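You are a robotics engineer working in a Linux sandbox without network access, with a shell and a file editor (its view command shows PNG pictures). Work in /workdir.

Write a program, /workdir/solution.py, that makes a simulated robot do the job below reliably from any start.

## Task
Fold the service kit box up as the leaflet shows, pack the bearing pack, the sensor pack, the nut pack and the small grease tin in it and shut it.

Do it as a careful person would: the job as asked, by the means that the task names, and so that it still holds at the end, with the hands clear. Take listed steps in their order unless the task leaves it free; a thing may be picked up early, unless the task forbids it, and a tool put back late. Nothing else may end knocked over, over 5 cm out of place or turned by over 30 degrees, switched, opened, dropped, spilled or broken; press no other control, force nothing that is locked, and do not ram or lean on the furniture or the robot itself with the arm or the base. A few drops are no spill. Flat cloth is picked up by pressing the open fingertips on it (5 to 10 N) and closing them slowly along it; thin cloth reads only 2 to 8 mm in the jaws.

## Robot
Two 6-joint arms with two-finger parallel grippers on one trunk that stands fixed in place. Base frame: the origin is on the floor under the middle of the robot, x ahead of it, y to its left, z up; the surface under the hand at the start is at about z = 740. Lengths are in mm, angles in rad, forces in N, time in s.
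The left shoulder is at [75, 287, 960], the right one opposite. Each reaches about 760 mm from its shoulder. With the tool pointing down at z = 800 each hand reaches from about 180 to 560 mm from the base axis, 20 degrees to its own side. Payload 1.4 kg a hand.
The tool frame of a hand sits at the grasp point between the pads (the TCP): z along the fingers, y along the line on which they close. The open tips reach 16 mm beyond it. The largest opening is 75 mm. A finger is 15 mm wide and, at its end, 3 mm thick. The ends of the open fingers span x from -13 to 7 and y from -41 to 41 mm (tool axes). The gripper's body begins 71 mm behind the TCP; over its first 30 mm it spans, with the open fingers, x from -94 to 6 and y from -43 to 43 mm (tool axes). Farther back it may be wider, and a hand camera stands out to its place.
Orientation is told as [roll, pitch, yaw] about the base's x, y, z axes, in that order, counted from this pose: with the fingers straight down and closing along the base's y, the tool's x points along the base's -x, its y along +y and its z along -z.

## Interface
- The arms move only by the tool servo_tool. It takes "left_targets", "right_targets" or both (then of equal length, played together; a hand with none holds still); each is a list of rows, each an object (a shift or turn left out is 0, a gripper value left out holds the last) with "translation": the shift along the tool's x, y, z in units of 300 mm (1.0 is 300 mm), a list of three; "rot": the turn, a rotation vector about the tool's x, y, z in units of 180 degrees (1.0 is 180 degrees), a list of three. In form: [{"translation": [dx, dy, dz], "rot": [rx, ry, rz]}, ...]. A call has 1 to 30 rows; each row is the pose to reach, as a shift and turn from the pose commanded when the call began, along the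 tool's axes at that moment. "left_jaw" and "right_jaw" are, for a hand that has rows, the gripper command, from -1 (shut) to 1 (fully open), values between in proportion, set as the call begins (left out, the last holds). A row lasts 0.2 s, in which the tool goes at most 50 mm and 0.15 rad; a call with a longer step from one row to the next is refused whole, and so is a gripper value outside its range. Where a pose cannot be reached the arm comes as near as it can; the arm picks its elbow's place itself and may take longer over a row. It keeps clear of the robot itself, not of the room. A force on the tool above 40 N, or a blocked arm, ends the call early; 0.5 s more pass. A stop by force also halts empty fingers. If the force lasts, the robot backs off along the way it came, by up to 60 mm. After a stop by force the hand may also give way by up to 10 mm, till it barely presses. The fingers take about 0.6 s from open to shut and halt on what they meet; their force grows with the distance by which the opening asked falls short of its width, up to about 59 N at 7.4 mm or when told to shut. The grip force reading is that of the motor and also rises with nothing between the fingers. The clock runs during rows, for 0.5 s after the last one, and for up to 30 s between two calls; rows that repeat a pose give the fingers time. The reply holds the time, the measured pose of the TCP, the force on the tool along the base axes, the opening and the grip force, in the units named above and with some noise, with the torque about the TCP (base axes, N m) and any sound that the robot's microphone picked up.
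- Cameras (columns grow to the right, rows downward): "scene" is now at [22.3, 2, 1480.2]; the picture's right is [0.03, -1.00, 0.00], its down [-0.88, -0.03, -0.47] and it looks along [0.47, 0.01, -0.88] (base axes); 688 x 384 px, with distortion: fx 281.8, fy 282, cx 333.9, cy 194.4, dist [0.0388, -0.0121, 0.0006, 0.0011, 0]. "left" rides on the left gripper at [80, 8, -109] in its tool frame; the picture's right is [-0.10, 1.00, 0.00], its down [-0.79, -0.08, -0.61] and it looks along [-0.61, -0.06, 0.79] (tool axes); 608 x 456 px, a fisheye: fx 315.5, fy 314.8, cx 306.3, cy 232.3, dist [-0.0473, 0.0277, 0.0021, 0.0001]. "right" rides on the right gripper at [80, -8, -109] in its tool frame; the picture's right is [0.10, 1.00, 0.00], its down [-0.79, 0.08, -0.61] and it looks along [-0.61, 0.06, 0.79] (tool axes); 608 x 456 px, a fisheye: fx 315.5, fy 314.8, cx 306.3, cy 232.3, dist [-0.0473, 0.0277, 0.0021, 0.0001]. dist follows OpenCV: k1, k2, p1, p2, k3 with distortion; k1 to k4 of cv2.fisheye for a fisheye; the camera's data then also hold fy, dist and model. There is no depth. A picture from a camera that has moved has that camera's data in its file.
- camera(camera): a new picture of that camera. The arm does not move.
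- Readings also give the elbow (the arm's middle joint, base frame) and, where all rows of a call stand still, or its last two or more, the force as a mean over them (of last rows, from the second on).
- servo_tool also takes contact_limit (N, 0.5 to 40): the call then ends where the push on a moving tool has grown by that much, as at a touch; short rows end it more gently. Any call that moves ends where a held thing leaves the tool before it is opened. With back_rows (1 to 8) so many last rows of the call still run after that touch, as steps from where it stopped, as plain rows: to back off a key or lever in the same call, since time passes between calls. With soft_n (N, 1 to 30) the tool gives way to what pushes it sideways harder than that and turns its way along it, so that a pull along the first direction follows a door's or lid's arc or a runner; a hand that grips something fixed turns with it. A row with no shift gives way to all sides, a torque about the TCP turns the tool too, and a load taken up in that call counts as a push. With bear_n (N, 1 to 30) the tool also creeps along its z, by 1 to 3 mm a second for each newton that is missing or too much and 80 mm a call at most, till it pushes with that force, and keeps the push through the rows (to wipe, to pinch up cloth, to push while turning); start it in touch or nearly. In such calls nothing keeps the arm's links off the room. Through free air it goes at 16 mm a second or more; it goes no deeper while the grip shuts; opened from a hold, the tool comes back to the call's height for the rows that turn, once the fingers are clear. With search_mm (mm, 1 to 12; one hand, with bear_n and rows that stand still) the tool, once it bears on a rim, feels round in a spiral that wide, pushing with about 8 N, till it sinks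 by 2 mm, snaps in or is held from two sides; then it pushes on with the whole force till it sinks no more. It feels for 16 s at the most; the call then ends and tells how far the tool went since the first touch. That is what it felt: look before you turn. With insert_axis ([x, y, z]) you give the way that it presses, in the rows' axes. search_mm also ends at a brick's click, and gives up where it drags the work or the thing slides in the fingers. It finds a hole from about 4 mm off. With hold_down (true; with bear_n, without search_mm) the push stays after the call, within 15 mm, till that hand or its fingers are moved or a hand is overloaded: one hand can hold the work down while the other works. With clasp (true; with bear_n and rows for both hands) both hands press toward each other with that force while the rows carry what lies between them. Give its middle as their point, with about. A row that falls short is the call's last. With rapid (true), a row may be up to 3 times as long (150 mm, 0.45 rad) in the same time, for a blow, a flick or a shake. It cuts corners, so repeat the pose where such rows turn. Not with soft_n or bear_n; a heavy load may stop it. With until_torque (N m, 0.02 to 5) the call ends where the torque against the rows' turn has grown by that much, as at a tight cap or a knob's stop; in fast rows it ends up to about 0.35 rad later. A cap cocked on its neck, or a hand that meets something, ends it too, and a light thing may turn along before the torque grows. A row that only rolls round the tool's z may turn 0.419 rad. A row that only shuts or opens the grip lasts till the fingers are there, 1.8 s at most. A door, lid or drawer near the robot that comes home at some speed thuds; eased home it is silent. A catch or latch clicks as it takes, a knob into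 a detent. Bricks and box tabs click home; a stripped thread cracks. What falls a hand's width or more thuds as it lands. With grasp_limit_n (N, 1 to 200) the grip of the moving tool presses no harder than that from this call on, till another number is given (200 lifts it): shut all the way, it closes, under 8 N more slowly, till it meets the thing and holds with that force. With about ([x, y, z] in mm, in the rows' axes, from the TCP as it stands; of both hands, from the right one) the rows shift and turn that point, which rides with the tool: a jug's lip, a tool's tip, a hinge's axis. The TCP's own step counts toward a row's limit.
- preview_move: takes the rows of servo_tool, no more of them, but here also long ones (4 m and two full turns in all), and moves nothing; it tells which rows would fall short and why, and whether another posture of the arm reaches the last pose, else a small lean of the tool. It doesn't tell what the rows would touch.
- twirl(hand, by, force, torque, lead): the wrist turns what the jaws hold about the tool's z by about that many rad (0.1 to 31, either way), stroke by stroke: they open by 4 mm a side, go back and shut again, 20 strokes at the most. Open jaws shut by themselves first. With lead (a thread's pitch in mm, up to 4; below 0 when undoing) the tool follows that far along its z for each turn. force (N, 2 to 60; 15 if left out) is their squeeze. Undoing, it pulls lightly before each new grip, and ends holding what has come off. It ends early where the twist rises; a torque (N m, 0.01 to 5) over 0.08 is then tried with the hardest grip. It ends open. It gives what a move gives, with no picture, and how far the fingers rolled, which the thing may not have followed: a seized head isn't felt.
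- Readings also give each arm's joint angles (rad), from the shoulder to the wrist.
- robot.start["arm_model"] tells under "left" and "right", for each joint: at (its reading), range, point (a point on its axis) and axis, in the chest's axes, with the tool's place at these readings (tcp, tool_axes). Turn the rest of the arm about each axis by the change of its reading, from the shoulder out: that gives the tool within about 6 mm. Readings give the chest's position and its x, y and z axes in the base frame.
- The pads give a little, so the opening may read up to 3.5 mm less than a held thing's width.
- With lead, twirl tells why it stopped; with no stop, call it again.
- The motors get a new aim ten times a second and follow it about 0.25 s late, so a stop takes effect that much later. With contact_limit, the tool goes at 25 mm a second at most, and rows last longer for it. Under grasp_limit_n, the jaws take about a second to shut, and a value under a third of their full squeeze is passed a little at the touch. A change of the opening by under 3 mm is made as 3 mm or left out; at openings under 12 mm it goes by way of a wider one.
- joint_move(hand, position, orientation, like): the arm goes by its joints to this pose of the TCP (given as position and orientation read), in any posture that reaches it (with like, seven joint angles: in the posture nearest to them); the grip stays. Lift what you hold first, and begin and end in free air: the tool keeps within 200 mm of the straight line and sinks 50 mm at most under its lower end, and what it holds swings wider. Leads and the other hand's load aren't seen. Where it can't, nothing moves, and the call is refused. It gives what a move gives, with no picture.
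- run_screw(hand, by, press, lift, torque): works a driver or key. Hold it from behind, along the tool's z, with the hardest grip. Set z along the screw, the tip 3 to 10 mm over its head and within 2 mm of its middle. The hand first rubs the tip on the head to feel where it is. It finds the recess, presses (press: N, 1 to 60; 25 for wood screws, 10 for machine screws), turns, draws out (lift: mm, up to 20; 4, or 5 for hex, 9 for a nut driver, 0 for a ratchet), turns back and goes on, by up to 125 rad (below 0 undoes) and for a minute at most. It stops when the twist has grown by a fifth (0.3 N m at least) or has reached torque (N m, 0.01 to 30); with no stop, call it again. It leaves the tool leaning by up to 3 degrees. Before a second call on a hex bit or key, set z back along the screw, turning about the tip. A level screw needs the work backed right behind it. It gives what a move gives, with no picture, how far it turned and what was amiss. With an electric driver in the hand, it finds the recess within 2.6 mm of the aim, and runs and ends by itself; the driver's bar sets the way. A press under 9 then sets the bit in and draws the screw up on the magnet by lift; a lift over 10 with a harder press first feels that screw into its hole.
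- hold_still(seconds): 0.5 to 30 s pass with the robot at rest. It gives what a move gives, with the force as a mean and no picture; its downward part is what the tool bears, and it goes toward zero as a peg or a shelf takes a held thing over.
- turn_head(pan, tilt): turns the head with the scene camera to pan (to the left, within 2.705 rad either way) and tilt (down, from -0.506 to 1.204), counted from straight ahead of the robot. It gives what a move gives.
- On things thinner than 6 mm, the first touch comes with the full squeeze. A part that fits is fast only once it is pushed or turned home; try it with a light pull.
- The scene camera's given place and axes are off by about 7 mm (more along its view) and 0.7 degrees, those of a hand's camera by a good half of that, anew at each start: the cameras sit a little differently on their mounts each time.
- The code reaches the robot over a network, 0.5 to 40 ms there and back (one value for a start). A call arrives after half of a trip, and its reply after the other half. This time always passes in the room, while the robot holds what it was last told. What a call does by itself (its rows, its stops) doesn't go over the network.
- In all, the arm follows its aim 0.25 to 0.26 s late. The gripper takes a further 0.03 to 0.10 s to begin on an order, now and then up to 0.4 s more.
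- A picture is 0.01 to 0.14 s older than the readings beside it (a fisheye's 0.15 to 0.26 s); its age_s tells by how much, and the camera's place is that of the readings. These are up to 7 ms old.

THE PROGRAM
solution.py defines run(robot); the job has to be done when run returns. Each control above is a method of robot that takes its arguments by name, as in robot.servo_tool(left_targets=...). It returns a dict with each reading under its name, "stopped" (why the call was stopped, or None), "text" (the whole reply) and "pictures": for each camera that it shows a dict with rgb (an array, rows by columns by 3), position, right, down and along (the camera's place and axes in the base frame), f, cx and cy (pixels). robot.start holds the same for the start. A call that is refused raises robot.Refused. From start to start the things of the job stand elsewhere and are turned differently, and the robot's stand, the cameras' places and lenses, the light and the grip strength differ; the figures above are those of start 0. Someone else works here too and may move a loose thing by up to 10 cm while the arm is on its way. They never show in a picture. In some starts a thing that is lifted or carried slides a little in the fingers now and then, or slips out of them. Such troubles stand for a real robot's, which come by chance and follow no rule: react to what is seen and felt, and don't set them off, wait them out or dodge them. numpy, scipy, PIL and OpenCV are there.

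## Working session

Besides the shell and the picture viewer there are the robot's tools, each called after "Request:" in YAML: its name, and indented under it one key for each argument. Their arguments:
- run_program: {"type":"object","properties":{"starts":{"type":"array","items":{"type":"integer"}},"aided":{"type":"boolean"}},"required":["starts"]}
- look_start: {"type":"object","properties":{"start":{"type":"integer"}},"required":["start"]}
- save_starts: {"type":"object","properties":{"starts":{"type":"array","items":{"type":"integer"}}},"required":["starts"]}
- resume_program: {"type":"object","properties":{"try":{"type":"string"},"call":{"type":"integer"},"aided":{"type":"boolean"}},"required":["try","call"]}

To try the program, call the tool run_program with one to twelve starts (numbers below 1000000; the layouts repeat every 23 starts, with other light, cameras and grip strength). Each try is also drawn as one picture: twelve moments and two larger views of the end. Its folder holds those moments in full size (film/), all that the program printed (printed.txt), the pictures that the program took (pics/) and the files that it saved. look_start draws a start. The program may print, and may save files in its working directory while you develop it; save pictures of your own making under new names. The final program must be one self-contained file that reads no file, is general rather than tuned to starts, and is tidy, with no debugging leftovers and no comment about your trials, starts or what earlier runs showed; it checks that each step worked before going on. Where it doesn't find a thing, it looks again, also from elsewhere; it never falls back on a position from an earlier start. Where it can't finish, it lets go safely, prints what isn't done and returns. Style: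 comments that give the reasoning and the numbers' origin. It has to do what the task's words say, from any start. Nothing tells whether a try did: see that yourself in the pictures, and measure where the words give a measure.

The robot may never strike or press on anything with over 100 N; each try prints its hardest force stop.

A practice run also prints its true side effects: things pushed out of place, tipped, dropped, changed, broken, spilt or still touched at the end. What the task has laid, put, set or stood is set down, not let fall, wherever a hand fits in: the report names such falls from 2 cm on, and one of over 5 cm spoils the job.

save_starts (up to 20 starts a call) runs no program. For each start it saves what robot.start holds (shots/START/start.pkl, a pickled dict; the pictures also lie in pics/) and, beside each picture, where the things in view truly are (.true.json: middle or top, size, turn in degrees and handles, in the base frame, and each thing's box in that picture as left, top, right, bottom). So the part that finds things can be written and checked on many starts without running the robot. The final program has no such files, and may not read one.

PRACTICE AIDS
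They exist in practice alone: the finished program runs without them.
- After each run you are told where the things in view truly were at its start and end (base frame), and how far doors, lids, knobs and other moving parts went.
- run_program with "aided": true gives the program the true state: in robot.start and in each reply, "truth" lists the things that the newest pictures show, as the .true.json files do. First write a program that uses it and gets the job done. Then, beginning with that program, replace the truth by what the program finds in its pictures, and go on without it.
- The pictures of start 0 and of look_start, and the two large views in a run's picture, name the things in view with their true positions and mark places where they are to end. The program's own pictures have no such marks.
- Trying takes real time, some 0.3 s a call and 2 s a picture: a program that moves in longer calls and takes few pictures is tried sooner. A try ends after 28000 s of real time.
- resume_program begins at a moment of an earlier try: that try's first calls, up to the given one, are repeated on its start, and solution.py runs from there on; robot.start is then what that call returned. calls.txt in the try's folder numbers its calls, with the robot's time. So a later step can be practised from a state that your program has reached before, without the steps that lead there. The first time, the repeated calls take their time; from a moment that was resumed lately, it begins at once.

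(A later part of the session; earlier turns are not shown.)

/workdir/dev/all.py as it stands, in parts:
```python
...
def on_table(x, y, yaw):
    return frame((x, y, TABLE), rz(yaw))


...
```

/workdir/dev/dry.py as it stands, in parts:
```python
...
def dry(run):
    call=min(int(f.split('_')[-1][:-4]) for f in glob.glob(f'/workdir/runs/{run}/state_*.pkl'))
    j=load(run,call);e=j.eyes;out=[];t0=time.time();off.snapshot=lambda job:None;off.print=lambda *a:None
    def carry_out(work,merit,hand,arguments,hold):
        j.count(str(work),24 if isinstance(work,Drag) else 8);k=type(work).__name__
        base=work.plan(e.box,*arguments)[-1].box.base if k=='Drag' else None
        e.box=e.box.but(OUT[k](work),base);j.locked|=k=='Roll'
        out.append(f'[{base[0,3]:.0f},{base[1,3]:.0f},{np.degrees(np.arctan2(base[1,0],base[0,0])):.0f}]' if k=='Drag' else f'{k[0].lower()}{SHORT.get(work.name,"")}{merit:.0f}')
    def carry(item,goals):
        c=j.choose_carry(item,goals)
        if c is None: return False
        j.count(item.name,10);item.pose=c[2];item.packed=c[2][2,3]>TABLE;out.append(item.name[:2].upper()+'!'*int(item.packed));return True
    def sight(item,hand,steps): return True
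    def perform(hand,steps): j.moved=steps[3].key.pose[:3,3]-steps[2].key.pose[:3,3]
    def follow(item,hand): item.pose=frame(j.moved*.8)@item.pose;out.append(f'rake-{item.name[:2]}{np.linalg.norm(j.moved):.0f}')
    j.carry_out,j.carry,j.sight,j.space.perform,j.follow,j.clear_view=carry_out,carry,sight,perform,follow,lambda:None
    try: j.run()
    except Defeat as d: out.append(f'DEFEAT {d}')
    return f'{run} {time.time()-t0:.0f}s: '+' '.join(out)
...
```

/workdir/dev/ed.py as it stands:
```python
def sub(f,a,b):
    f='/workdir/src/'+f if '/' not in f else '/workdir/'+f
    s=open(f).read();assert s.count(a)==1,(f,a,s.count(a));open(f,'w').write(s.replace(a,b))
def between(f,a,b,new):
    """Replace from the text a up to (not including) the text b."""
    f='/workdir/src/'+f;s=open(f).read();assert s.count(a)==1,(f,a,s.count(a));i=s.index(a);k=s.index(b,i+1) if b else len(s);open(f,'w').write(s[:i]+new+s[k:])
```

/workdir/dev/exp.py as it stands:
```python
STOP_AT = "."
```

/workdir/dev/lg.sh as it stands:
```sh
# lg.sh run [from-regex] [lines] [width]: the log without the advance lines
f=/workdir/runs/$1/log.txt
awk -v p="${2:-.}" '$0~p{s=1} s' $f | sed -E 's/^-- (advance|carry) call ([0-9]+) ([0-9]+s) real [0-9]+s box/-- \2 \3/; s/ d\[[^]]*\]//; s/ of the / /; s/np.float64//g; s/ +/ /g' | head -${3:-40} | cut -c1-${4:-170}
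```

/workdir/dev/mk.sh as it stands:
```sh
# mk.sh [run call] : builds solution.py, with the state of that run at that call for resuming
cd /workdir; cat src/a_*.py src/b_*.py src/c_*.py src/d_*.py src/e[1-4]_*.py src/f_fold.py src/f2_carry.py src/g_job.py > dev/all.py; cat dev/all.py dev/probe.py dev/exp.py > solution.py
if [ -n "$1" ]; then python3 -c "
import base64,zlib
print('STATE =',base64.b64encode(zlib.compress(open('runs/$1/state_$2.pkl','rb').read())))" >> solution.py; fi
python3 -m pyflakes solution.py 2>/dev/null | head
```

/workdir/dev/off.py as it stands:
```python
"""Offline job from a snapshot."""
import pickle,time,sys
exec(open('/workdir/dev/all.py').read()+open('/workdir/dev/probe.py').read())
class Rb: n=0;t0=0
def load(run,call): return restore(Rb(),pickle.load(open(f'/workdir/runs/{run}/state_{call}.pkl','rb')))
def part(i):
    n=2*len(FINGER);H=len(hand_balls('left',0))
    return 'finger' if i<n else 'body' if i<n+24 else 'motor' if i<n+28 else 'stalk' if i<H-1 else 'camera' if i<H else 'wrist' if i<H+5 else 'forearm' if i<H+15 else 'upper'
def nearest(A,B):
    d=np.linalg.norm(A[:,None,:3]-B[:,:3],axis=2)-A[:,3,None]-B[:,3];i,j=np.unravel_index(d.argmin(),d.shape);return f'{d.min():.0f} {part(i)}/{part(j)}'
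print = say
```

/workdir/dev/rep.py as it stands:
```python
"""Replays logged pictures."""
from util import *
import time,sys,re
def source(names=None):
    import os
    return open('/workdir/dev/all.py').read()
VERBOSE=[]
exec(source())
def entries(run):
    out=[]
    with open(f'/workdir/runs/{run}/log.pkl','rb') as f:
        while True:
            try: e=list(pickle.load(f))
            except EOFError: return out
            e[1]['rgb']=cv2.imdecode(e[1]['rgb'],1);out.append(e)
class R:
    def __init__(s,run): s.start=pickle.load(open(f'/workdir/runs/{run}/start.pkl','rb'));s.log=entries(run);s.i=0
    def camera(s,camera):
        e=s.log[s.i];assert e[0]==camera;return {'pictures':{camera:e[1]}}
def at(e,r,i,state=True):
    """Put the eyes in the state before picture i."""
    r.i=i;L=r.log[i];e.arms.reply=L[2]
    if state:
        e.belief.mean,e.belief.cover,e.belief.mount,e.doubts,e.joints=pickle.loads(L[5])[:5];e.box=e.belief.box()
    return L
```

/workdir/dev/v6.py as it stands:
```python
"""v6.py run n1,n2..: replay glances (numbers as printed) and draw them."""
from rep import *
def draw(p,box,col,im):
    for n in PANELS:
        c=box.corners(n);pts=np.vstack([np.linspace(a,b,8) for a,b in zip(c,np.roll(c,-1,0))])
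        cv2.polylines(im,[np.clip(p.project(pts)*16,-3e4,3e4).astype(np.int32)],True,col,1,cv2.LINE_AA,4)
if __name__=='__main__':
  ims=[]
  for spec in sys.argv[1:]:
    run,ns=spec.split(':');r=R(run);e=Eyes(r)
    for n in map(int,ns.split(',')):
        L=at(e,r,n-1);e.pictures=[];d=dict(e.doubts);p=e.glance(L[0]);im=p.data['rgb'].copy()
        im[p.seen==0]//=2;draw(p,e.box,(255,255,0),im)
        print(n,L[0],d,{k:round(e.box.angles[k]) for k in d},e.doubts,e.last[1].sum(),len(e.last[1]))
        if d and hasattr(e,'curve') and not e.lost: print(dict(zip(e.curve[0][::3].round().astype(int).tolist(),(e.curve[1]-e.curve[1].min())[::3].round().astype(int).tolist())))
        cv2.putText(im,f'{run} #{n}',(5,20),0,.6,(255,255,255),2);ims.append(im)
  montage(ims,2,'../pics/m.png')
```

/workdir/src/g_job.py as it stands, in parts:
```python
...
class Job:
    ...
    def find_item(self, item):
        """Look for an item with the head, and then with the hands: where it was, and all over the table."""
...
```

Request:
run_program:
  starts: [10,14,17,18,19,21,22]
  aided: true

```text
start 10: the program ran to its end; ended at 35 s after 15 calls; force stops 0; side effects: none; picture: runs/079_start10/film.png
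truly, at the start (base frame, mm): service kit box middle [504.0, 282.0, 741.0], turned 2.0 degrees; bearing pack middle [522.0, -9.0, 749.0], turned 102.0 degrees; service kit box inside top [504.0, 284.0, 743.0], turned 2.0 degrees; sensor pack middle [513.0, -180.0, 749.0], turned 59.0 degrees; nut pack middle [393.0, -145.0, 749.0], turned -73.0 degrees; small grease tin middle [435.0, -71.0, 749.0], turned -180.0 degrees; service kit box left front ear middle [391.0, 176.0, 741.0], turned to -0.0 degrees (shut 90.0, open 0.0); service kit box left side middle [387.0, 278.0, 741.0], turned to 0.0 degrees (shut 90.0, open 0.0); service kit box front wall middle [508.0, 180.0, 741.0], turned to -0.0 degrees (shut 90.0, open 0.0); service kit box wall top middle [509.0, 151.0, 741.0], turned to -0.0 degrees (shut 90.0, open 0.0); service kit box inner wall middle [510.0, 123.0, 741.0], turned to -0.0 degrees (shut 90.0, open 0.0); service kit box left back ear middle [384.0, 380.0, 741.0], turned to 0.0 degrees (shut 90.0, open 0.0); service kit box back wall middle [501.0, 384.0, 741.0], turned to -0.0 degrees (shut 90.0, open 0.0); service kit box right front ear middle [625.0, 184.0, 741.0], turned to -0.0 degrees (shut 90.0, open 0.0); service kit box left lid wing middle [391.0, 481.0, 741.0], turned to 0.0 degrees (shut 90.0, open 0.0); service kit box right side middle [621.0, 287.0, 741.0], turned to 0.0 degrees (shut 90.0, open 0.0)
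truly, at the end (base frame, mm): service kit box middle [504.0, 282.0, 741.0], turned 2.0 degrees; bearing pack middle [522.0, -9.0, 749.0], turned 102.0 degrees; service kit box inside top [504.0, 284.0, 743.0], turned 2.0 degrees; sensor pack middle [513.0, -180.0, 749.0], turned 59.0 degrees; nut pack middle [393.0, -145.0, 749.0], turned -73.0 degrees; small grease tin middle [435.0, -71.0, 749.0], turned -180.0 degrees; service kit box left lid wing middle [391.0, 481.0, 741.0], turned to 0.0 degrees (shut 90.0, open 0.0); service kit box left back ear middle [384.0, 380.0, 741.0], turned to 0.0 degrees (shut 90.0, open 0.0); service kit box lid middle [497.0, 481.0, 741.0], turned to 0.0 degrees (shut 90.0, open 0.0); service kit box left side middle [387.0, 278.0, 741.0], turned to 0.0 degrees (shut 90.0, open 0.0); service kit box back wall middle [501.0, 384.0, 741.0], turned to -0.0 degrees (shut 90.0, open 0.0); service kit box lid flap middle [494.0, 574.0, 741.0], turned to 0.0 degrees (shut 90.0, open 0.0); service kit box left front ear middle [391.0, 176.0, 741.0], turned to -0.0 degrees (shut 90.0, open 0.0); service kit box right lid wing middle [603.0, 488.0, 741.0], turned to 0.0 degrees (shut 90.0, open 0.0); service kit box right back ear middle [618.0, 388.0, 741.0], turned to 0.0 degrees (shut 90.0, open 0.0); service kit box front wall middle [508.0, 180.0, 741.0], turned to -0.0 degrees (shut 90.0, open 0.0)
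truly, parts that move: service kit box left front ear turns from 90 (shut) to 0 (open) degrees: -0 at the start, -0 to -0 on the way, -0 at the end; service kit box left side turns from 90 (shut) to 0 (open) degrees: 0 at the start, 0 to 0 on the way, 0 at the end; service kit box front wall turns from 90 (shut) to 0 (open) degrees: -0 at the start, -0 to -0 on the way, -0 at the end; service kit box wall top turns from 90 (shut) to 0 (open) degrees: -0 at the start, -0 to -0 on the way, -0 at the end; service kit box inner wall turns from 90 (shut) to 0 (open) degrees: -0 at the start, -0 to -0 on the way, -0 at the end; service kit box left back ear turns from 90 (shut) to 0 (open) degrees: 0 at the start, 0 to 0 on the way, 0 at the end; service kit box back wall turns from 90 (shut) to 0 (open) degrees: -0 at the start, -0 to -0 on the way, -0 at the end; service kit box right front ear turns from 90 (shut) to 0 (open) degrees: -0 at the start, -0 to -0 on the way, -0 at the end
FAILED Defeat('stop here') 
end call 15 35s real 27s cpu 3s

start 14: the program ran to its end; ended at 31 s after 15 calls; force stops 0; side effects: none; picture: runs/079_start14/film.png
truly, at the start (base frame, mm): service kit box middle [474.0, 154.0, 741.0], turned 19.0 degrees; bearing pack middle [577.0, -271.0, 749.0], turned 104.0 degrees; service kit box inside top [474.0, 156.0, 743.0], turned 19.0 degrees; sensor pack middle [519.0, -126.0, 749.0], turned -30.0 degrees; nut pack middle [617.0, -90.0, 749.0], turned -51.0 degrees; small grease tin middle [349.0, -180.0, 749.0], turned -100.0 degrees; service kit box left side middle [364.0, 116.0, 741.0], turned to 0.0 degrees (shut 90.0, open 0.0); service kit box left back ear middle [331.0, 212.0, 741.0], turned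 to 0.0 degrees (shut 90.0, open 0.0); service kit box left front ear middle [397.0, 19.0, 741.0], turned to -0.0 degrees (shut 90.0, open 0.0); service kit box left lid wing middle [308.0, 311.0, 741.0], turned to 0.0 degrees (shut 90.0, open 0.0); service kit box back wall middle [441.0, 251.0, 741.0], turned to -0.0 degrees (shut 90.0, open 0.0); service kit box front wall middle [508.0, 57.0, 741.0], turned to -0.0 degrees (shut 90.0, open 0.0); service kit box lid middle [409.0, 342.0, 741.0], turned to 0.0 degrees (shut 90.0, open 0.0); service kit box wall top middle [517.0, 30.0, 741.0], turned to -0.0 degrees (shut 90.0, open 0.0); service kit box inner wall middle [527.0, 3.0, 741.0], turned to -0.0 degrees (shut 90.0, open 0.0); service kit box right side middle [585.0, 192.0, 741.0], turned to 0.0 degrees (shut 90.0, open 0.0)
truly, at the end (base frame, mm): service kit box middle [474.0, 154.0, 741.0], turned 19.0 degrees; bearing pack middle [577.0, -271.0, 749.0], turned 104.0 degrees; service kit box inside top [474.0, 156.0, 743.0], turned 19.0 degrees; sensor pack middle [519.0, -126.0, 749.0], turned -30.0 degrees; nut pack middle [617.0, -90.0, 749.0], turned -51.0 degrees; small grease tin middle [349.0, -180.0, 749.0], turned -100.0 degrees; service kit box lid flap middle [379.0, 430.0, 741.0], turned to 0.0 degrees (shut 90.0, open 0.0); service kit box left lid wing middle [308.0, 311.0, 741.0], turned to 0.0 degrees (shut 90.0, open 0.0); service kit box lid middle [409.0, 342.0, 741.0], turned to 0.0 degrees (shut 90.0, open 0.0); service kit box right lid wing middle [509.0, 380.0, 741.0], turned to 0.0 degrees (shut 90.0, open 0.0); service kit box left back ear middle [331.0, 212.0, 741.0], turned to 0.0 degrees (shut 90.0, open 0.0); service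 kit box back wall middle [441.0, 251.0, 741.0], turned to -0.0 degrees (shut 90.0, open 0.0); service kit box right back ear middle [552.0, 288.0, 741.0], turned to 0.0 degrees (shut 90.0, open 0.0); service kit box left side middle [364.0, 116.0, 741.0], turned to 0.0 degrees (shut 90.0, open 0.0)
truly, parts that move: service kit box left side turns from 90 (shut) to 0 (open) degrees: 0 at the start, 0 to 0 on the way, 0 at the end; service kit box left back ear turns from 90 (shut) to 0 (open) degrees: 0 at the start, 0 to 0 on the way, 0 at the end; service kit box left front ear turns from 90 (shut) to 0 (open) degrees: -0 at the start, -0 to -0 on the way, -0 at the end; service kit box left lid wing turns from 90 (shut) to 0 (open) degrees: 0 at the start, 0 to 0 on the way, 0 at the end; service kit box back wall turns from 90 (shut) to 0 (open) degrees: -0 at the start, -0 to -0 on the way, -0 at the end; service kit box front wall turns from 90 (shut) to 0 (open) degrees: -0 at the start, -0 to -0 on the way, -0 at the end; service kit box lid turns from 90 (shut) to 0 (open) degrees: 0 at the start, 0 to 0 on the way, 0 at the end; service kit box wall top turns from 90 (shut) to 0 (open) degrees: -0 at the start, -0 to -0 on the way, -0 at the end
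FAILED Defeat('stop here') 
end call 15 31s real 25s cpu 3s

start 17: the program ran to its end; ended at 32 s after 15 calls; force stops 0; side effects: none; picture: runs/079_start17/film.png
truly, at the start (base frame, mm): service kit box middle [366.0, 372.0, 741.0], turned 33.0 degrees; bearing pack middle [405.0, -175.0, 749.0], turned 107.0 degrees; service kit box inside top [365.0, 374.0, 743.0], turned 33.0 degrees; sensor pack middle [287.0, -4.0, 749.0], turned 92.0 degrees; nut pack middle [381.0, 75.0, 749.0], turned 109.0 degrees; small grease tin middle [296.0, -136.0, 749.0], turned 21.0 degrees; service kit box back wall middle [309.0, 458.0, 741.0], turned to -0.0 degrees (shut 90.0, open 0.0); service kit box left side middle [268.0, 308.0, 741.0], turned to 0.0 degrees (shut 90.0, open 0.0); service kit box front wall middle [422.0, 287.0, 741.0], turned to -0.0 degrees (shut 90.0, open 0.0); service kit box right side middle [463.0, 437.0, 741.0], turned to -0.0 degrees (shut 90.0, open 0.0); service kit box left back ear middle [212.0, 393.0, 741.0], turned to 0.0 degrees (shut 90.0, open 0.0); service kit box wall top middle [438.0, 263.0, 741.0], turned to -0.0 degrees (shut 90.0, open 0.0); service kit box left front ear middle [325.0, 222.0, 741.0], turned to -0.0 degrees (shut 90.0, open 0.0); service kit box right back ear middle [407.0, 522.0, 741.0], turned to 0.0 degrees (shut 90.0, open 0.0); service kit box inner wall middle [454.0, 239.0, 741.0], turned to -0.0 degrees (shut 90.0, open 0.0); service kit box right front ear middle [520.0, 351.0, 741.0], turned to -0.0 degrees (shut 90.0, open 0.0)
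truly, at the end (base frame, mm): service kit box middle [366.0, 372.0, 741.0], turned 33.0 degrees; bearing pack middle [405.0, -175.0, 749.0], turned 107.0 degrees; service kit box inside top [365.0, 374.0, 743.0], turned 33.0 degrees; sensor pack middle [287.0, -4.0, 749.0], turned 92.0 degrees; nut pack middle [381.0, 75.0, 749.0], turned 109.0 degrees; small grease tin middle [296.0, -136.0, 749.0], turned 21.0 degrees; service kit box back wall middle [309.0, 458.0, 741.0], turned to -0.0 degrees (shut 90.0, open 0.0); service kit box lid middle [256.0, 539.0, 741.0], turned to -0.0 degrees (shut 90.0, open 0.0); service kit box left back ear middle [212.0, 393.0, 741.0], turned to 0.0 degrees (shut 90.0, open 0.0); service kit box right back ear middle [407.0, 522.0, 741.0], turned to 0.0 degrees (shut 90.0, open 0.0); service kit box left lid wing middle [165.0, 482.0, 741.0], turned to 0.0 degrees (shut 90.0, open 0.0); service kit box right lid wing middle [343.0, 600.0, 741.0], turned to 0.0 degrees (shut 90.0, open 0.0); service kit box left side middle [268.0, 308.0, 741.0], turned to 0.0 degrees (shut 90.0, open 0.0); service kit box right side middle [463.0, 437.0, 741.0], turned to -0.0 degrees (shut 90.0, open 0.0); service kit box lid flap middle [205.0, 616.0, 741.0], turned to 0.0 degrees (shut 90.0, open 0.0); service kit box front wall middle [422.0, 287.0, 741.0], turned to -0.0 degrees (shut 90.0, open 0.0)
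truly, parts that move: service kit box back wall turns from 90 (shut) to 0 (open) degrees: -0 at the start, -0 to -0 on the way, -0 at the end; service kit box left side turns from 90 (shut) to 0 (open) degrees: 0 at the start, 0 to 0 on the way, 0 at the end; service kit box front wall turns from 90 (shut) to 0 (open) degrees: -0 at the start, -0 to -0 on the way, -0 at the end; service kit box right side turns from 90 (shut) to 0 (open) degrees: -0 at the start, -0 to -0 on the way, -0 at the end; service kit box left back ear turns from 90 (shut) to 0 (open) degrees: 0 at the start, 0 to 0 on the way, 0 at the end; service kit box wall top turns from 90 (shut) to 0 (open) degrees: -0 at the start, -0 to -0 on the way, -0 at the end; service kit box left front ear turns from 90 (shut) to 0 (open) degrees: -0 at the start, -0 to -0 on the way, -0 at the end; service kit box right back ear turns from 90 (shut) to 0 (open) degrees: 0 at the start, 0 to 0 on the way, 0 at the end
FAILED Defeat('stop here') 
end call 15 32s real 25s cpu 3s

start 18: the program ran to its end; ended at 40 s after 17 calls; force stops 0; side effects: none; picture: runs/079_start18/film.png
truly, at the start (base frame, mm): service kit box middle [402.0, 145.0, 741.0], turned -36.0 degrees; bearing pack middle [445.0, -81.0, 749.0], turned 31.0 degrees; service kit box inside top [403.0, 147.0, 743.0], turned -36.0 degrees; sensor pack middle [310.0, -74.0, 749.0], turned -89.0 degrees; nut pack middle [347.0, -147.0, 749.0], turned -134.0 degrees; small grease tin middle [538.0, -173.0, 749.0], turned 74.0 degrees; service kit box left side middle [307.0, 214.0, 741.0], turned to 0.0 degrees (shut 90.0, open 0.0); service kit box front wall middle [343.0, 62.0, 741.0], turned to -0.0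 degrees (shut 90.0, open 0.0); service kit box left front ear middle [247.0, 130.0, 741.0], turned to -0.0 degrees (shut 90.0, open 0.0); service kit box back wall middle [462.0, 228.0, 741.0], turned to -0.0 degrees (shut 90.0, open 0.0); service kit box wall top middle [326.0, 39.0, 741.0], turned to -0.0 degrees (shut 90.0, open 0.0); service kit box left back ear middle [366.0, 296.0, 741.0], turned to 0.0 degrees (shut 90.0, open 0.0); service kit box inner wall middle [309.0, 16.0, 741.0], turned to -0.0 degrees (shut 90.0, open 0.0); service kit box right side middle [497.0, 77.0, 741.0], turned to 0.0 degrees (shut 90.0, open 0.0); service kit box right front ear middle [438.0, -6.0, 741.0], turned to -0.0 degrees (shut 90.0, open 0.0); service kit box right back ear middle [556.0, 160.0, 741.0], turned to 0.0 degrees (shut 90.0, open 0.0)
truly, at the end (base frame, mm): service kit box middle [402.0, 145.0, 741.0], turned -36.0 degrees; bearing pack middle [445.0, -81.0, 749.0], turned 31.0 degrees; service kit box inside top [403.0, 147.0, 743.0], turned -36.0 degrees; sensor pack middle [310.0, -74.0, 749.0], turned -89.0 degrees; nut pack middle [347.0, -147.0, 749.0], turned -134.0 degrees; small grease tin middle [538.0, -173.0, 749.0], turned 74.0 degrees; service kit box left lid wing middle [433.0, 372.0, 741.0], turned to 0.0 degrees (shut 90.0, open 0.0); service kit box left back ear middle [366.0, 296.0, 741.0], turned to 0.0 degrees (shut 90.0, open 0.0); service kit box left side middle [307.0, 214.0, 741.0], turned to 0.0 degrees (shut 90.0, open 0.0); service kit box lid middle [518.0, 307.0, 741.0], turned to 0.0 degrees (shut 90.0, open 0.0); service kit box lid flap middle [572.0, 383.0, 741.0], turned to 0.0 degrees (shut 90.0, open 0.0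); service kit box back wall middle [462.0, 228.0, 741.0], turned to -0.0 degrees (shut 90.0, open 0.0); service kit box left front ear middle [247.0, 130.0, 741.0], turned to -0.0 degrees (shut 90.0, open 0.0)
truly, parts that move: service kit box left side turns from 90 (shut) to 0 (open) degrees: 0 at the start, 0 to 0 on the way, 0 at the end; service kit box front wall turns from 90 (shut) to 0 (open) degrees: -0 at the start, -0 to -0 on the way, -0 at the end; service kit box left front ear turns from 90 (shut) to 0 (open) degrees: -0 at the start, -0 to -0 on the way, -0 at the end; service kit box back wall turns from 90 (shut) to 0 (open) degrees: -0 at the start, -0 to -0 on the way, -0 at the end; service kit box wall top turns from 90 (shut) to 0 (open) degrees: -0 at the start, -0 to -0 on the way, -0 at the end; service kit box left back ear turns from 90 (shut) to 0 (open) degrees: 0 at the start, 0 to 0 on the way, 0 at the end; service kit box inner wall turns from 90 (shut) to 0 (open) degrees: -0 at the start, -0 to -0 on the way, -0 at the end; service kit box right side turns from 90 (shut) to 0 (open) degrees: 0 at the start, 0 to 0 on the way, 0 at the end
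FAILED Defeat('stop here') 
end call 17 40s real 31s cpu 3s

start 19: the program ran to its end; ended at 32 s after 15 calls; force stops 0; side effects: none; picture: runs/079_start19/film.png
truly, at the start (base frame, mm): service kit box middle [447.0, 259.0, 741.0], turned 3.0 degrees; bearing pack middle [364.0, -80.0, 749.0], turned 26.0 degrees; service kit box inside top [447.0, 261.0, 743.0], turned 3.0 degrees; sensor pack middle [301.0, 28.0, 749.0], turned 9.0 degrees; nut pack middle [527.0, -42.0, 749.0], turned -133.0 degrees; small grease tin middle [389.0, -230.0, 749.0], turned 67.0 degrees; service kit box left front ear middle [335.0, 151.0, 741.0], turned to -0.0 degrees (shut 90.0, open 0.0); service kit box left side middle [330.0, 253.0, 741.0], turned to 0.0 degrees (shut 90.0, open 0.0); service kit box front wall middle [452.0, 157.0, 741.0], turned to -0.0 degrees (shut 90.0, open 0.0); service kit box wall top middle [453.0, 128.0, 741.0], turned to -0.0 degrees (shut 90.0, open 0.0); service kit box left back ear middle [325.0, 355.0, 741.0], turned to 0.0 degrees (shut 90.0, open 0.0); service kit box inner wall middle [454.0, 99.0, 741.0], turned to -0.0 degrees (shut 90.0, open 0.0); service kit box back wall middle [442.0, 361.0, 741.0], turned to -0.0 degrees (shut 90.0, open 0.0); service kit box left lid wing middle [331.0, 456.0, 741.0], turned to 0.0 degrees (shut 90.0, open 0.0); service kit box right front ear middle [568.0, 162.0, 741.0], turned to -0.0 degrees (shut 90.0, open 0.0); service kit box right side middle [564.0, 264.0, 741.0], turned to 0.0 degrees (shut 90.0, open 0.0)
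truly, at the end (base frame, mm): service kit box middle [447.0, 259.0, 741.0], turned 3.0 degrees; bearing pack middle [364.0, -80.0, 749.0], turned 26.0 degrees; service kit box inside top [447.0, 261.0, 743.0], turned 3.0 degrees; sensor pack middle [301.0, 28.0, 749.0], turned 9.0 degrees; nut pack middle [527.0, -42.0, 749.0], turned -133.0 degrees; small grease tin middle [389.0, -230.0, 749.0], turned 67.0 degrees; service kit box left lid wing middle [331.0, 456.0, 741.0], turned to 0.0 degrees (shut 90.0, open 0.0); service kit box left back ear middle [325.0, 355.0, 741.0], turned to 0.0 degrees (shut 90.0, open 0.0); service kit box lid middle [437.0, 458.0, 741.0], turned to 0.0 degrees (shut 90.0, open 0.0); service kit box lid flap middle [433.0, 550.0, 741.0], turned to 0.0 degrees (shut 90.0, open 0.0); service kit box back wall middle [442.0, 361.0, 741.0], turned to -0.0 degrees (shut 90.0, open 0.0); service kit box left side middle [330.0, 253.0, 741.0], turned to 0.0 degrees (shut 90.0, open 0.0); service kit box right lid wing middle [543.0, 466.0, 741.0], turned to 0.0 degrees (shut 90.0, open 0.0); service kit box right back ear middle [559.0, 366.0, 741.0], turned to 0.0 degrees (shut 90.0, open 0.0); service kit box left front ear middle [335.0, 151.0, 741.0], turned to -0.0 degrees (shut 90.0, open 0.0); service kit box right side middle [564.0, 264.0, 741.0], turned to 0.0 degrees (shut 90.0, open 0.0)
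truly, parts that move: service kit box left front ear turns from 90 (shut) to 0 (open) degrees: -0 at the start, -0 to -0 on the way, -0 at the end; service kit box left side turns from 90 (shut) to 0 (open) degrees: 0 at the start, 0 to 0 on the way, 0 at the end; service kit box front wall turns from 90 (shut) to 0 (open) degrees: -0 at the start, -0 to -0 on the way, -0 at the end; service kit box wall top turns from 90 (shut) to 0 (open) degrees: -0 at the start, -0 to -0 on the way, -0 at the end; service kit box left back ear turns from 90 (shut) to 0 (open) degrees: 0 at the start, 0 to 0 on the way, 0 at the end; service kit box inner wall turns from 90 (shut) to 0 (open) degrees: -0 at the start, -0 to -0 on the way, -0 at the end; service kit box back wall turns from 90 (shut) to 0 (open) degrees: -0 at the start, -0 to -0 on the way, -0 at the end; service kit box left lid wing turns from 90 (shut) to 0 (open) degrees: 0 at the start, 0 to 0 on the way, 0 at the end
FAILED Defeat('stop here') 
end call 15 32s real 26s cpu 3s

start 21: the program ran to its end; ended at 31 s after 15 calls; force stops 0; side effects: none; picture: runs/079_start21/film.png
truly, at the start (base frame, mm): service kit box middle [475.0, 178.0, 741.0], turned 24.0 degrees; bearing pack middle [467.0, -138.0, 749.0], turned 98.0 degrees; service kit box inside top [474.0, 180.0, 743.0], turned 24.0 degrees; sensor pack middle [393.0, -57.0, 749.0], turned -172.0 degrees; nut pack middle [622.0, -143.0, 749.0], turned -45.0 degrees; small grease tin middle [400.0, -294.0, 749.0], turned -101.0 degrees; service kit box left side middle [368.0, 131.0, 741.0], turned to 0.0 degrees (shut 90.0, open 0.0); service kit box left front ear middle [410.0, 37.0, 741.0], turned to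 -0.0 degrees (shut 90.0, open 0.0); service kit box left back ear middle [327.0, 224.0, 741.0], turned to 0.0 degrees (shut 90.0, open 0.0); service kit box front wall middle [517.0, 85.0, 741.0], turned to -0.0 degrees (shut 90.0, open 0.0); service kit box back wall middle [433.0, 272.0, 741.0], turned to -0.0 degrees (shut 90.0, open 0.0); service kit box wall top middle [528.0, 59.0, 741.0], turned to -0.0 degrees (shut 90.0, open 0.0); service kit box left lid wing middle [295.0, 320.0, 741.0], turned to 0.0 degrees (shut 90.0, open 0.0); service kit box inner wall middle [540.0, 33.0, 741.0], turned to -0.0 degrees (shut 90.0, open 0.0); service kit box lid middle [394.0, 360.0, 741.0], turned to -0.0 degrees (shut 90.0, open 0.0); service kit box right side middle [582.0, 226.0, 741.0], turned to -0.0 degrees (shut 90.0, open 0.0)
truly, at the end (base frame, mm): service kit box middle [475.0, 178.0, 741.0], turned 24.0 degrees; bearing pack middle [467.0, -138.0, 749.0], turned 98.0 degrees; service kit box inside top [474.0, 180.0, 743.0], turned 24.0 degrees; sensor pack middle [393.0, -57.0, 749.0], turned -172.0 degrees; nut pack middle [622.0, -143.0, 749.0], turned -45.0 degrees; small grease tin middle [400.0, -294.0, 749.0], turned -101.0 degrees; service kit box lid flap middle [356.0, 445.0, 741.0], turned to 0.0 degrees (shut 90.0, open 0.0); service kit box lid middle [394.0, 360.0, 741.0], turned to -0.0 degrees (shut 90.0, open 0.0); service kit box left lid wing middle [295.0, 320.0, 741.0], turned to 0.0 degrees (shut 90.0, open 0.0); service kit box right lid wing middle [490.0, 407.0, 741.0], turned to 0.0 degrees (shut 90.0, open 0.0); service kit box back wall middle [433.0, 272.0, 741.0], turned to -0.0 degrees (shut 90.0, open 0.0); service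 kit box left back ear middle [327.0, 224.0, 741.0], turned to 0.0 degrees (shut 90.0, open 0.0); service kit box right back ear middle [540.0, 319.0, 741.0], turned to 0.0 degrees (shut 90.0, open 0.0); service kit box left side middle [368.0, 131.0, 741.0], turned to 0.0 degrees (shut 90.0, open 0.0)
truly, parts that move: service kit box left side turns from 90 (shut) to 0 (open) degrees: 0 at the start, 0 to 0 on the way, 0 at the end; service kit box left front ear turns from 90 (shut) to 0 (open) degrees: -0 at the start, -0 to -0 on the way, -0 at the end; service kit box left back ear turns from 90 (shut) to 0 (open) degrees: 0 at the start, 0 to 0 on the way, 0 at the end; service kit box front wall turns from 90 (shut) to 0 (open) degrees: -0 at the start, -0 to -0 on the way, -0 at the end; service kit box back wall turns from 90 (shut) to 0 (open) degrees: -0 at the start, -0 to -0 on the way, -0 at the end; service kit box wall top turns from 90 (shut) to 0 (open) degrees: -0 at the start, -0 to -0 on the way, -0 at the end; service kit box left lid wing turns from 90 (shut) to 0 (open) degrees: 0 at the start, 0 to 0 on the way, 0 at the end; service kit box inner wall turns from 90 (shut) to 0 (open) degrees: -0 at the start, -0 to -0 on the way, -0 at the end
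FAILED Defeat('stop here') 
end call 15 31s real 26s cpu 3s

start 22: the program ran to its end; ended at 31 s after 15 calls; force stops 0; side effects: none; picture: runs/079_start22/film.png
truly, at the start (base frame, mm): service kit box middle [494.0, 104.0, 741.0], turned 33.0 degrees; bearing pack middle [453.0, -120.0, 749.0], turned 98.0 degrees; service kit box inside top [493.0, 105.0, 743.0], turned 33.0 degrees; sensor pack middle [399.0, -337.0, 749.0], turned 35.0 degrees; nut pack middle [404.0, -210.0, 749.0], turned 90.0 degrees; small grease tin middle [276.0, -286.0, 749.0], turned -128.0 degrees; service kit box left back ear middle [341.0, 126.0, 741.0], turned to 0.0 degrees (shut 90.0, open 0.0); service kit box left side middle [396.0, 40.0, 741.0], turned to 0.0 degrees (shut 90.0, open 0.0); service kit box left lid wing middle [295.0, 216.0, 741.0], turned to 0.0 degrees (shut 90.0, open 0.0); service kit box left front ear middle [452.0, -46.0, 741.0], turned to -0.0 degrees (shut 90.0, open 0.0); service kit box back wall middle [438.0, 190.0, 741.0], turned to -0.0 degrees (shut 90.0, open 0.0); service kit box lid middle [386.0, 271.0, 741.0], turned to 0.0 degrees (shut 90.0, open 0.0); service kit box front wall middle [550.0, 18.0, 741.0], turned to -0.0 degrees (shut 90.0, open 0.0); service kit box wall top middle [566.0, -6.0, 741.0], turned to -0.0 degrees (shut 90.0, open 0.0); service kit box lid flap middle [335.0, 349.0, 741.0], turned to 0.0 degrees (shut 90.0, open 0.0); service kit box inner wall middle [581.0, -30.0, 741.0], turned to -0.0 degrees (shut 90.0, open 0.0)
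truly, at the end (base frame, mm): service kit box middle [494.0, 104.0, 741.0], turned 33.0 degrees; bearing pack middle [453.0, -120.0, 749.0], turned 98.0 degrees; service kit box inside top [493.0, 105.0, 743.0], turned 33.0 degrees; sensor pack middle [399.0, -337.0, 749.0], turned 35.0 degrees; nut pack middle [404.0, -210.0, 749.0], turned 90.0 degrees; small grease tin middle [276.0, -286.0, 749.0], turned -128.0 degrees; service kit box lid flap middle [335.0, 349.0, 741.0], turned to 0.0 degrees (shut 90.0, open 0.0); service kit box lid middle [386.0, 271.0, 741.0], turned to 0.0 degrees (shut 90.0, open 0.0); service kit box right lid wing middle [473.0, 332.0, 741.0], turned to 0.0 degrees (shut 90.0, open 0.0); service kit box left lid wing middle [295.0, 216.0, 741.0], turned to 0.0 degrees (shut 90.0, open 0.0); service kit box back wall middle [438.0, 190.0, 741.0], turned to -0.0 degrees (shut 90.0, open 0.0); service kit box right back ear middle [537.0, 253.0, 741.0], turned to 0.0 degrees (shut 90.0, open 0.0); service kit box left back ear middle [341.0, 126.0, 741.0], turned to 0.0 degrees (shut 90.0, open 0.0)
truly, parts that move: service kit box left back ear turns from 90 (shut) to 0 (open) degrees: 0 at the start, 0 to 0 on the way, 0 at the end; service kit box left side turns from 90 (shut) to 0 (open) degrees: 0 at the start, 0 to 0 on the way, 0 at the end; service kit box left lid wing turns from 90 (shut) to 0 (open) degrees: 0 at the start, 0 to 0 on the way, 0 at the end; service kit box left front ear turns from 90 (shut) to 0 (open) degrees: -0 at the start, -0 to -0 on the way, -0 at the end; service kit box back wall turns from 90 (shut) to 0 (open) degrees: -0 at the start, -0 to -0 on the way, -0 at the end; service kit box lid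 turns from 90 (shut) to 0 (open) degrees: 0 at the start, 0 to 0 on the way, 0 at the end; service kit box front wall turns from 90 (shut) to 0 (open) degrees: -0 at the start, -0 to -0 on the way, -0 at the end; service kit box wall top turns from 90 (shut) to 0 (open) degrees: -0 at the start, -0 to -0 on the way, -0 at the end
FAILED Defeat('stop here') 
end call 15 31s real 26s cpu 3s
```

```bash
cd /workdir && echo 'STOP_AT = None' > dev/exp.py && sh dev/mk.sh 076_start16 567; cat dev/dry.txt
```

```text
(no output)
```

Request:
resume_program:
  try: "076_start16"
  call: 567
  aided: true

```text
start 16: the program ran to its end; ended at 1829 s after 273 calls; force stops 4, the hardest at 52 N; side effects: kit box lid is still touched; kit box flap is still touched; picture: runs/080_start16/film.png
truly, at the start (base frame, mm): service kit box middle [425.0, 211.0, 741.0], turned -14.0 degrees; bearing pack middle [505.0, -7.0, 749.0], turned -131.0 degrees; service kit box inside top [426.0, 213.0, 743.0], turned -14.0 degrees; sensor pack middle [410.0, -41.0, 749.0], turned 94.0 degrees; nut pack middle [402.0, -110.0, 749.0], turned -57.0 degrees; small grease tin middle [707.0, -70.0, 749.0], turned 0.0 degrees; service kit box left front ear middle [287.0, 139.0, 741.0], turned to -0.0 degrees (shut 90.0, open 0.0); service kit box left side middle [311.0, 239.0, 741.0], turned to -0.0 degrees (shut 90.0, open 0.0); service kit box front wall middle [401.0, 112.0, 741.0], turned to -0.0 degrees (shut 90.0, open 0.0); service kit box left back ear middle [335.0, 337.0, 741.0], turned to 0.0 degrees (shut 90.0, open 0.0); service kit box wall top middle [395.0, 84.0, 741.0], turned to -0.0 degrees (shut 90.0, open 0.0); service kit box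 inner wall middle [388.0, 56.0, 741.0], turned to -0.0 degrees (shut 90.0, open 0.0); service kit box back wall middle [449.0, 311.0, 741.0], turned to -0.0 degrees (shut 90.0, open 0.0); service kit box left lid wing middle [369.0, 433.0, 741.0], turned to 0.0 degrees (shut 90.0, open 0.0); service kit box right front ear middle [515.0, 84.0, 741.0], turned to -0.0 degrees (shut 90.0, open 0.0); service kit box right side middle [539.0, 184.0, 741.0], turned to 0.0 degrees (shut 90.0, open 0.0)
truly, at the end (base frame, mm): service kit box middle [382.0, -118.0, 742.0], turned 19.0 degrees; bearing pack middle [339.0, -105.0, 752.0], turned -67.0 degrees; service kit box inside top [381.0, -116.0, 744.0], turned 19.0 degrees; sensor pack middle [351.0, -152.0, 752.0], turned 109.0 degrees; nut pack middle [413.0, -75.0, 753.0], turned -70.0 degrees; small grease tin middle [427.0, -121.0, 753.0], turned 72.0 degrees; service kit box lid flap middle [373.0, -96.0, 911.0], turned to 67.9 degrees (shut 90.0, open 0.0); service kit box right lid wing middle [446.0, -36.0, 843.0], turned to 86.7 degrees (shut 90.0, open 0.0); service kit box lid middle [357.0, -47.0, 848.0], turned to 61.4 degrees (shut 90.0, open 0.0); service kit box right back ear middle [418.0, -27.0, 768.0], turned to 89.4 degrees (shut 90.0, open 0.0); service kit box right side middle [469.0, -88.0, 768.0], turned to 88.8 degrees (shut 90.0, open 0.0); service kit box left lid wing middle [280.0, -93.0, 842.0], turned to 86.8 degrees (shut 90.0, open 0.0); service kit box back wall middle [352.0, -31.0, 763.0], turned to 54.4 degrees (shut 90.0, open 0.0); service kit box wall top middle [406.0, -187.0, 794.0], turned to 78.9 degrees (shut 90.0, open 0.0); service kit box right front ear middle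 [465.0, -167.0, 769.0], turned to 89.6 degrees (shut 90.0, open 0.0); service kit box inner wall middle [405.0, -184.0, 769.0], turned to 100.1 degrees (shut 90.0, open 0.0)
truly, parts that move: service kit box left front ear turns from 90 (shut) to 0 (open) degrees: -0 at the start, -24.4 to 149.6 on the way, 89.6 at the end; service kit box left side turns from 90 (shut) to 0 (open) degrees: -0 at the start, -0 to 145 on the way, 88.8 at the end; service kit box front wall turns from 90 (shut) to 0 (open) degrees: -0 at the start, -0.2 to 90.6 on the way, 89.5 at the end; service kit box left back ear turns from 90 (shut) to 0 (open) degrees: 0 at the start, -24.4 to 149.7 on the way, 89.4 at the end; service kit box wall top turns from 90 (shut) to 0 (open) degrees: -0 at the start, -0.8 to 81.6 on the way, 78.9 at the end; service kit box inner wall turns from 90 (shut) to 0 (open) degrees: -0 at the start, -0 to 121.9 on the way, 100.1 at the end; service kit box back wall turns from 90 (shut) to 0 (open) degrees: -0 at the start, -1.2 to 91.1 on the way, 54.4 at the end; service kit box left lid wing turns from 90 (shut) to 0 (open) degrees: 0 at the start, 0 to 153.3 on the way, 86.8 at the end
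FAILED Defeat('the box cannot be moved to where the arms reach it') 
end call 840 1829s real 443s cpu 20s
```

```bash
cd /workdir && sh dev/lg.sh 080_start16 . 60 150 | grep -v "^--"; cat dev/dry.txt
```

```text
== rake small grease tin: right 27 [[-0.33, 0.94, -0.0], [0.77, 0.27, -0.57]] [704.2 -71.3] by [-0.9 -0.3 0. ] over 15 call 567
== carry small grease tin: right z [ 0. 0.7 -0.7] [672. -80.7] -> [448.1 25.1 743. ] call 577
grasp 1490s call 583 | r [ 215.9 -187.3 5. ] want [ 215.1 -187.7 6.2] F [0.9 0.2 0. ] w 42.0 11.5
 #4 r 1494s 30/32 e[-2 -1 0] be-=88(82)
 #5 r 1505s 29/29 e[-2 -1 0] be-=88(82)
== carry sensor pack: right z [ 0. 0. -1.] [ 498.9 -199.6] -> [376.6 -7.1 743. ] call 594
grasp 1520s call 602 | r [ 7. -243.8 2.1] want [ 6.7 -244.3 2. ] F [0.2 0.7 2. ] w 35.2 11.6
 #7 r 1524s 109/111 e[-2 -1 1] be-=88(82)
 #8 r 1535s 120/121 e[-2 -1 1] be-=88(82)
== shut lid: left 11 [1, 24] 0 call 613
 #9 r 1538s 76/89 e[-2 -1 1] be-=88(82)
 #11 r 1578s 24/30 e[-1 -1 1] b=95?(90) l=55?(60) fl=61?(69)
 #12 r 1580s 37/47 e[-1 -1 0] b=100(90) l=49(60) fl=61?(69)
in 1602s call 668 b=90 l=73 fl=103 | r [-20.1 -62.6 75.3] want [-20. -61.9 73.9] F [-4. -1.7 -0.1] w 0.0 40.8
in 1609s call 675 b=86 l=82 fl=95 | r [-21.1 -63.6 62.4] want [-20. -63.2 64.2] F [-0.7 -2.3 0.1] w 0.0 40.9
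in 1616s call 682 b=87 l=84 fl=95 | r [-20.2 -64.4 56.1] want [-20. -64.8 57.4] F [ 0.8 -1.9 1.2] w 0.0 41.3
 #13 r 1620s 13/19 e[2 4 3] b=95(87) l=91?(88) fl=80?(91)
 #14 r 1634s 16/21 e[0 1 1] b=87?(88) l=92?(93) fl=59?(87)
 #15 l 1634s 119/120 e[-1 1 1] b=87(88) l=95(93) fl=60(87)
== shut lid: left 33 [1, 0] 0 call 699
 #16 r 1636s 80/104 e[-1 2 1] fl=60(87)
 #17 l 1645s 119/119 e[-1 2 0] fl=60(87)
STOP stopped in row 3 (left hand): the force on the tool passed its limit at 46 N (the readings are from after the stop); the commanded pose is now th
 #18 r 1672s 0/0 LOST e[1 16 -5] b=90?(87) l=58?(89) fl=60?(90)
 #19 r 1674s 8/9 LOST e[1 16 -5] b=90?(87) l=58?(89) fl=60?(90)
shut lid: the box is not as it was
 #20 r 1679s 19/24 e[-2 3 -0] b=87?(87) l=89?(89) fl=66?(90)
 #21 l 1679s 116/118 e[-1 3 0] b=87(87) l=89(89) fl=68?(90)
 #22 s 1679s 97/97 e[-2 2 -0] fl=61(90)
== shut lid: left 30 [1, 12] -30 call 736
 #23 r 1683s 58/58 e[-2 2 -0] fl=61(90)
 #24 l 1689s 152/153 e[-3 4 -0] fl=61(90)
STOP stopped in row 3 (left hand): the force on the tool passed its limit at 47 N (the readings are from after the stop); the commanded pose is now th
 #25 r 1717s 0/0 LOST e[-9 30 3] b=90?(80) l=58?(56) fl=61?(70) be+=88(113) be-=86(114) w-=93(85)
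 #26 r 1719s 0/0 LOST e[-9 30 3] b=90?(80) l=58?(56) fl=61?(70) be+=88(111) be-=86(112) w-=93(85)
shut lid: the box is not as it was
 #27 r 1724s 9/12 LOST e[-9 30 3] b=89?(52) l=92?(56) fl=88?(70) w-=93(85)
 #28 l 1724s 5/30 LOST e[-9 30 3] b=89?(52) l=92?(56) fl=88?(70) w-=93(85)
 #29 s 1724s 47/53 e[-3 5 0] b=69?(52) l=44?(56) fl=111?(70) w-=93(85)
 #30 l 1728s 109/116 e[-3 5 0] b=52(52) l=63(56) fl=103?(70) w-=95(85)
 #31 r 1732s 106/111 e[-3 5 0] fl=63(70)
== shut lid: left 32 [1, 0] 0 call 777
 #32 r 1735s 38/43 e[-3 4 0] fl=63?(70)
 #33 l 1744s 27/37 e[-2 4 0] fl=64
STOP stopped in row 2 (left hand): the force on the tool passed its limit at 41 N (the readings are from after the stop); the commanded pose is now th
STOP stopped in row 3 (left hand): the force on the tool passed its limit at 52 N (the readings are from after the stop); the commanded pose is now th
 #34 r 1770s 0/21 LOST e[-1 18 -3] b=90?(84) l=58?(65) fl=64?(69)
 #35 r 1772s 11/14 LOST e[-1 18 -3] b=90?(84) l=58?(65) fl=64?(69)
shut lid: the box is not as it was
 #36 r 1778s 10/27 LOST e[-1 18 -3] b=89?(84) l=92?(65) fl=88?(69)
 #37 l 1778s 24/61 e[-3 5 0] b=102?(84) l=47?(65) fl=89?(69)
076_start1 133s: ps--21 ss--5 SE [405,160,35] ps+24 ss+31 tbe+23 pt9 tfe-31 [405,55,-12] tbe-32 tfe+12 sf38 r26 pfl39 pw-18 [405,20,-10] sw-33 [405,30,20] pw+43 sw+31 sb37 bfl24 NU NU! BE! SM! SE! sl25
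076_start2 169s: ps-11 ss-37 NU SM [405,70,26] ps+41 ss+29 pt27 tfe-32 tbe+22 [405,55,-12] tbe-32 tfe+13 sf38 r19 pfl42 pw+21 pw-14 sw-29 [405,30,20] sw+31 sb37 bfl23 NU! BE BE! SM! SE! sl31
076_start3 116s: ps-15 ss-37 NU SM [435,70,26] ps+23 ss+29 pt24 tfe-32 tbe-23 tbe+21 SE SM [435,0,0] tfe+11 sf35 [435,45,-22] r31 pfl39 pw-9 [435,20,-10] sw-33 [435,30,20] pw+45 sw+29 sb39 bfl33 NU! BE! SM! SE SE! sl38
076_start5 75s: ps-17 ss-29 SE NU [405,70,26] ps+41 ss+19 pt33 tfe-32 tbe+18 [405,55,-12] tbe-32 tfe+12 sf38 r26 pfl41 pw-16 sw-33 [405,30,20] pw+45 sw+29 sb37 bfl24 NU! BE! SM! SE! sl25
076_start6 72s: ps+32 ss+29 NU [405,70,26] ps-26 ss-24 pt31 tfe-32 tbe+11 [405,55,-12] tbe-32 tfe+12 sf38 r27 pfl41 pw-24 sw-33 [405,30,20] pw+44 sw+30 sb37 bfl27 NU! BE! SM! SE! sl27
076_start7 221s: ps-27 ps+16 ss+37 ss-9 pt34 tfe+32 tbe+32 tbe-12 SM BE [405,70,26] tfe-32 sf37 [405,20,-10] r14 pfl42 pw+30 pw-15 sw-33 sw+6 sb37 bfl34 rake-nu45 rake-nu31 rake-nu38 NU NU! BE! SM! SE! sl35
076_start8 191s: ps-18 ss-7 NU SE SM [370,60,35] ps+22 ss+17 pt37 tfe-32 tbe+11 SE BE [405,0,0] tfe+24 tbe-20 sf32 r10 pfl34 pw-17 sw-13 [405,30,20] pw+22 [405,0,28] sw+22 sb35 bfl21 NU! BE! SM! SE! [405,30,10] sl38
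076_start9 125s: ps+13 ss+15 ps-9 ss-34 tbe-30 tbe+24 pt23 [405,70,26] tfe-32 [405,55,-12] tfe+11 sf38 r17 pfl43 pw-23 sw-33 pw+21 [405,30,20] sw+32 sb37 bfl25 NU NU! BE! SM! SE! sl13
076_start11 97s: ps+45 ss+22 BE SE [405,70,26] ps-29 ss-22 pt32 tfe-32 tbe+16 [405,55,-12] tbe-32 tfe+12 sf38 r27 pfl40 pw-17 sw-33 [405,30,20] pw+44 sw+31 sb37 bfl25 NU! BE! SM! SE! sl27
multiprocessing.pool.RemoteTraceback: 
"""
Traceback (most recent call last):
  File "/workdir/dev/dry.py", line 24, in dry
    try: j.run()
         ~~~~~^^
  File "<string>", line 2312, in run
  File "<string>", line 2291, in next_step
  File "<string>", line 2425, in method
  File "<string>", line 2162, in advance
  File "<string>", line 2140, in move_box
  File "<string>", line 2037, in find_item
  File "<string>", line 2379, in glance
  File "<string>", line 1393, in glance
  File "<string>", line 2371, in picture
  File "<string>", line 1281, in picture
AttributeError: 'Rb' object has no attribute 'camera'
"""

The above exception was the direct cause of the following exception:

Traceback (most recent call last):
  File "/workdir/dev/dry.py", line 30, in <module>
    for r in pool.imap(dry,sys.argv[1:]): say(r,flush=True)
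             ~~~~~~~~~^^^^^^^^^^^^^^^^^^
AttributeError: 'Rb' object has no attribute 'camera'
```

```bash
cd /workdir/dev && export OMP_NUM_THREADS=1 OPENBLAS_NUM_THREADS=1; cat resid.py; python3 - <<'E'
from ed import *
sub('dev/dry.py',"    j.carry_out,j.carry","""    def find_item(item): t=TRUTH[item.name];item.pose=on_table(*t['centre'][:2],np.radians(t['yaw']+90));out.append('find')
    j.find_item=find_item
    j.carry_out,j.carry""")
E
(python3 dry.py 076_start{12,15,16} 068_start{4,13,20} 064_start0 079_start{10,14,17,18,19,21,22} > dry.txt 2>&1 &); python3 v6.py 080_start16:11,13,14,15 | cut -c1-200
```

```text
"""resid.py runs : per-panel share of found outline points and fitted angles, with the true angles as the prior"""
from rep import *
from collections import defaultdict
tot=defaultdict(lambda:[0,0]);ang=defaultdict(list)
for run in sys.argv[1:]:
    r=R(run);e=Eyes(r);n=0
    for i,L in enumerate(r.log):
        T=L[3]
        if 'inner' not in T or T['inner']['now']<95 or i%3: continue
        at(e,r,i);p=e.picture(L[0]);b=e.belief.copy()
        for k,c in enumerate(CREASES):
            if c in T: b.assume([ANGLES.start+k],T[c]['now'],3)
        a0=b.box().angles
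        panels,found=b.align(p,{})
        if len(found)<15: continue
        for j in set(panels): tot[list(PANELS)[j]][0]+=found[panels==j].sum();tot[list(PANELS)[j]][1]+=(panels==j).sum()
        for c in CREASES:
            if b.spreads()[c]<2.3: ang[c].append(b.box().angles[c]-a0[c])
        if found.mean()<0.7: print(run,i+1,L[0],f'{found.sum()}/{len(found)}',{list(PANELS)[j]:f'{found[panels==j].sum()}/{(panels==j).sum()}' for j in set(panels) if found[panels==j].mean()<.6})
for k,v in tot.items(): print(k,v,round(v[0]/v[1],2),len(ang[k]),np.round([np.mean(ang[k] or [0]),np.std(ang[k] or [0])],1))
11 right {'back': (90, 3), 'lid': (58, 6), 'flap': (np.float64(66.57504640521184), 6)} {'back': 95, 'lid': 55, 'flap': 61} {'back': (90, 3), 'lid': (58, 6), 'flap': (np.float64(66.57504640521184), 6)}
13 right {'lid': (83, 4), 'flap': (90, 20)} {'lid': 91, 'flap': 80} {'lid': (83, 4), 'flap': (90, 20)} 13 19
14 right {'back': (89, 5), 'lid': (92, 12), 'flap': (88, 8)} {'back': 87, 'lid': 92, 'flap': 59} {'back': (89, 5), 'lid': (92, 12), 'flap': (88, 8)} 18 21
15 left {'back': (89, 5), 'lid': (92, 12), 'flap': (88, 8)} {'back': 86, 'lid': 93, 'flap': 89} {'back': (89, 5), 'lid': (92, 12), 'flap': (88, 8)} 28 28
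```

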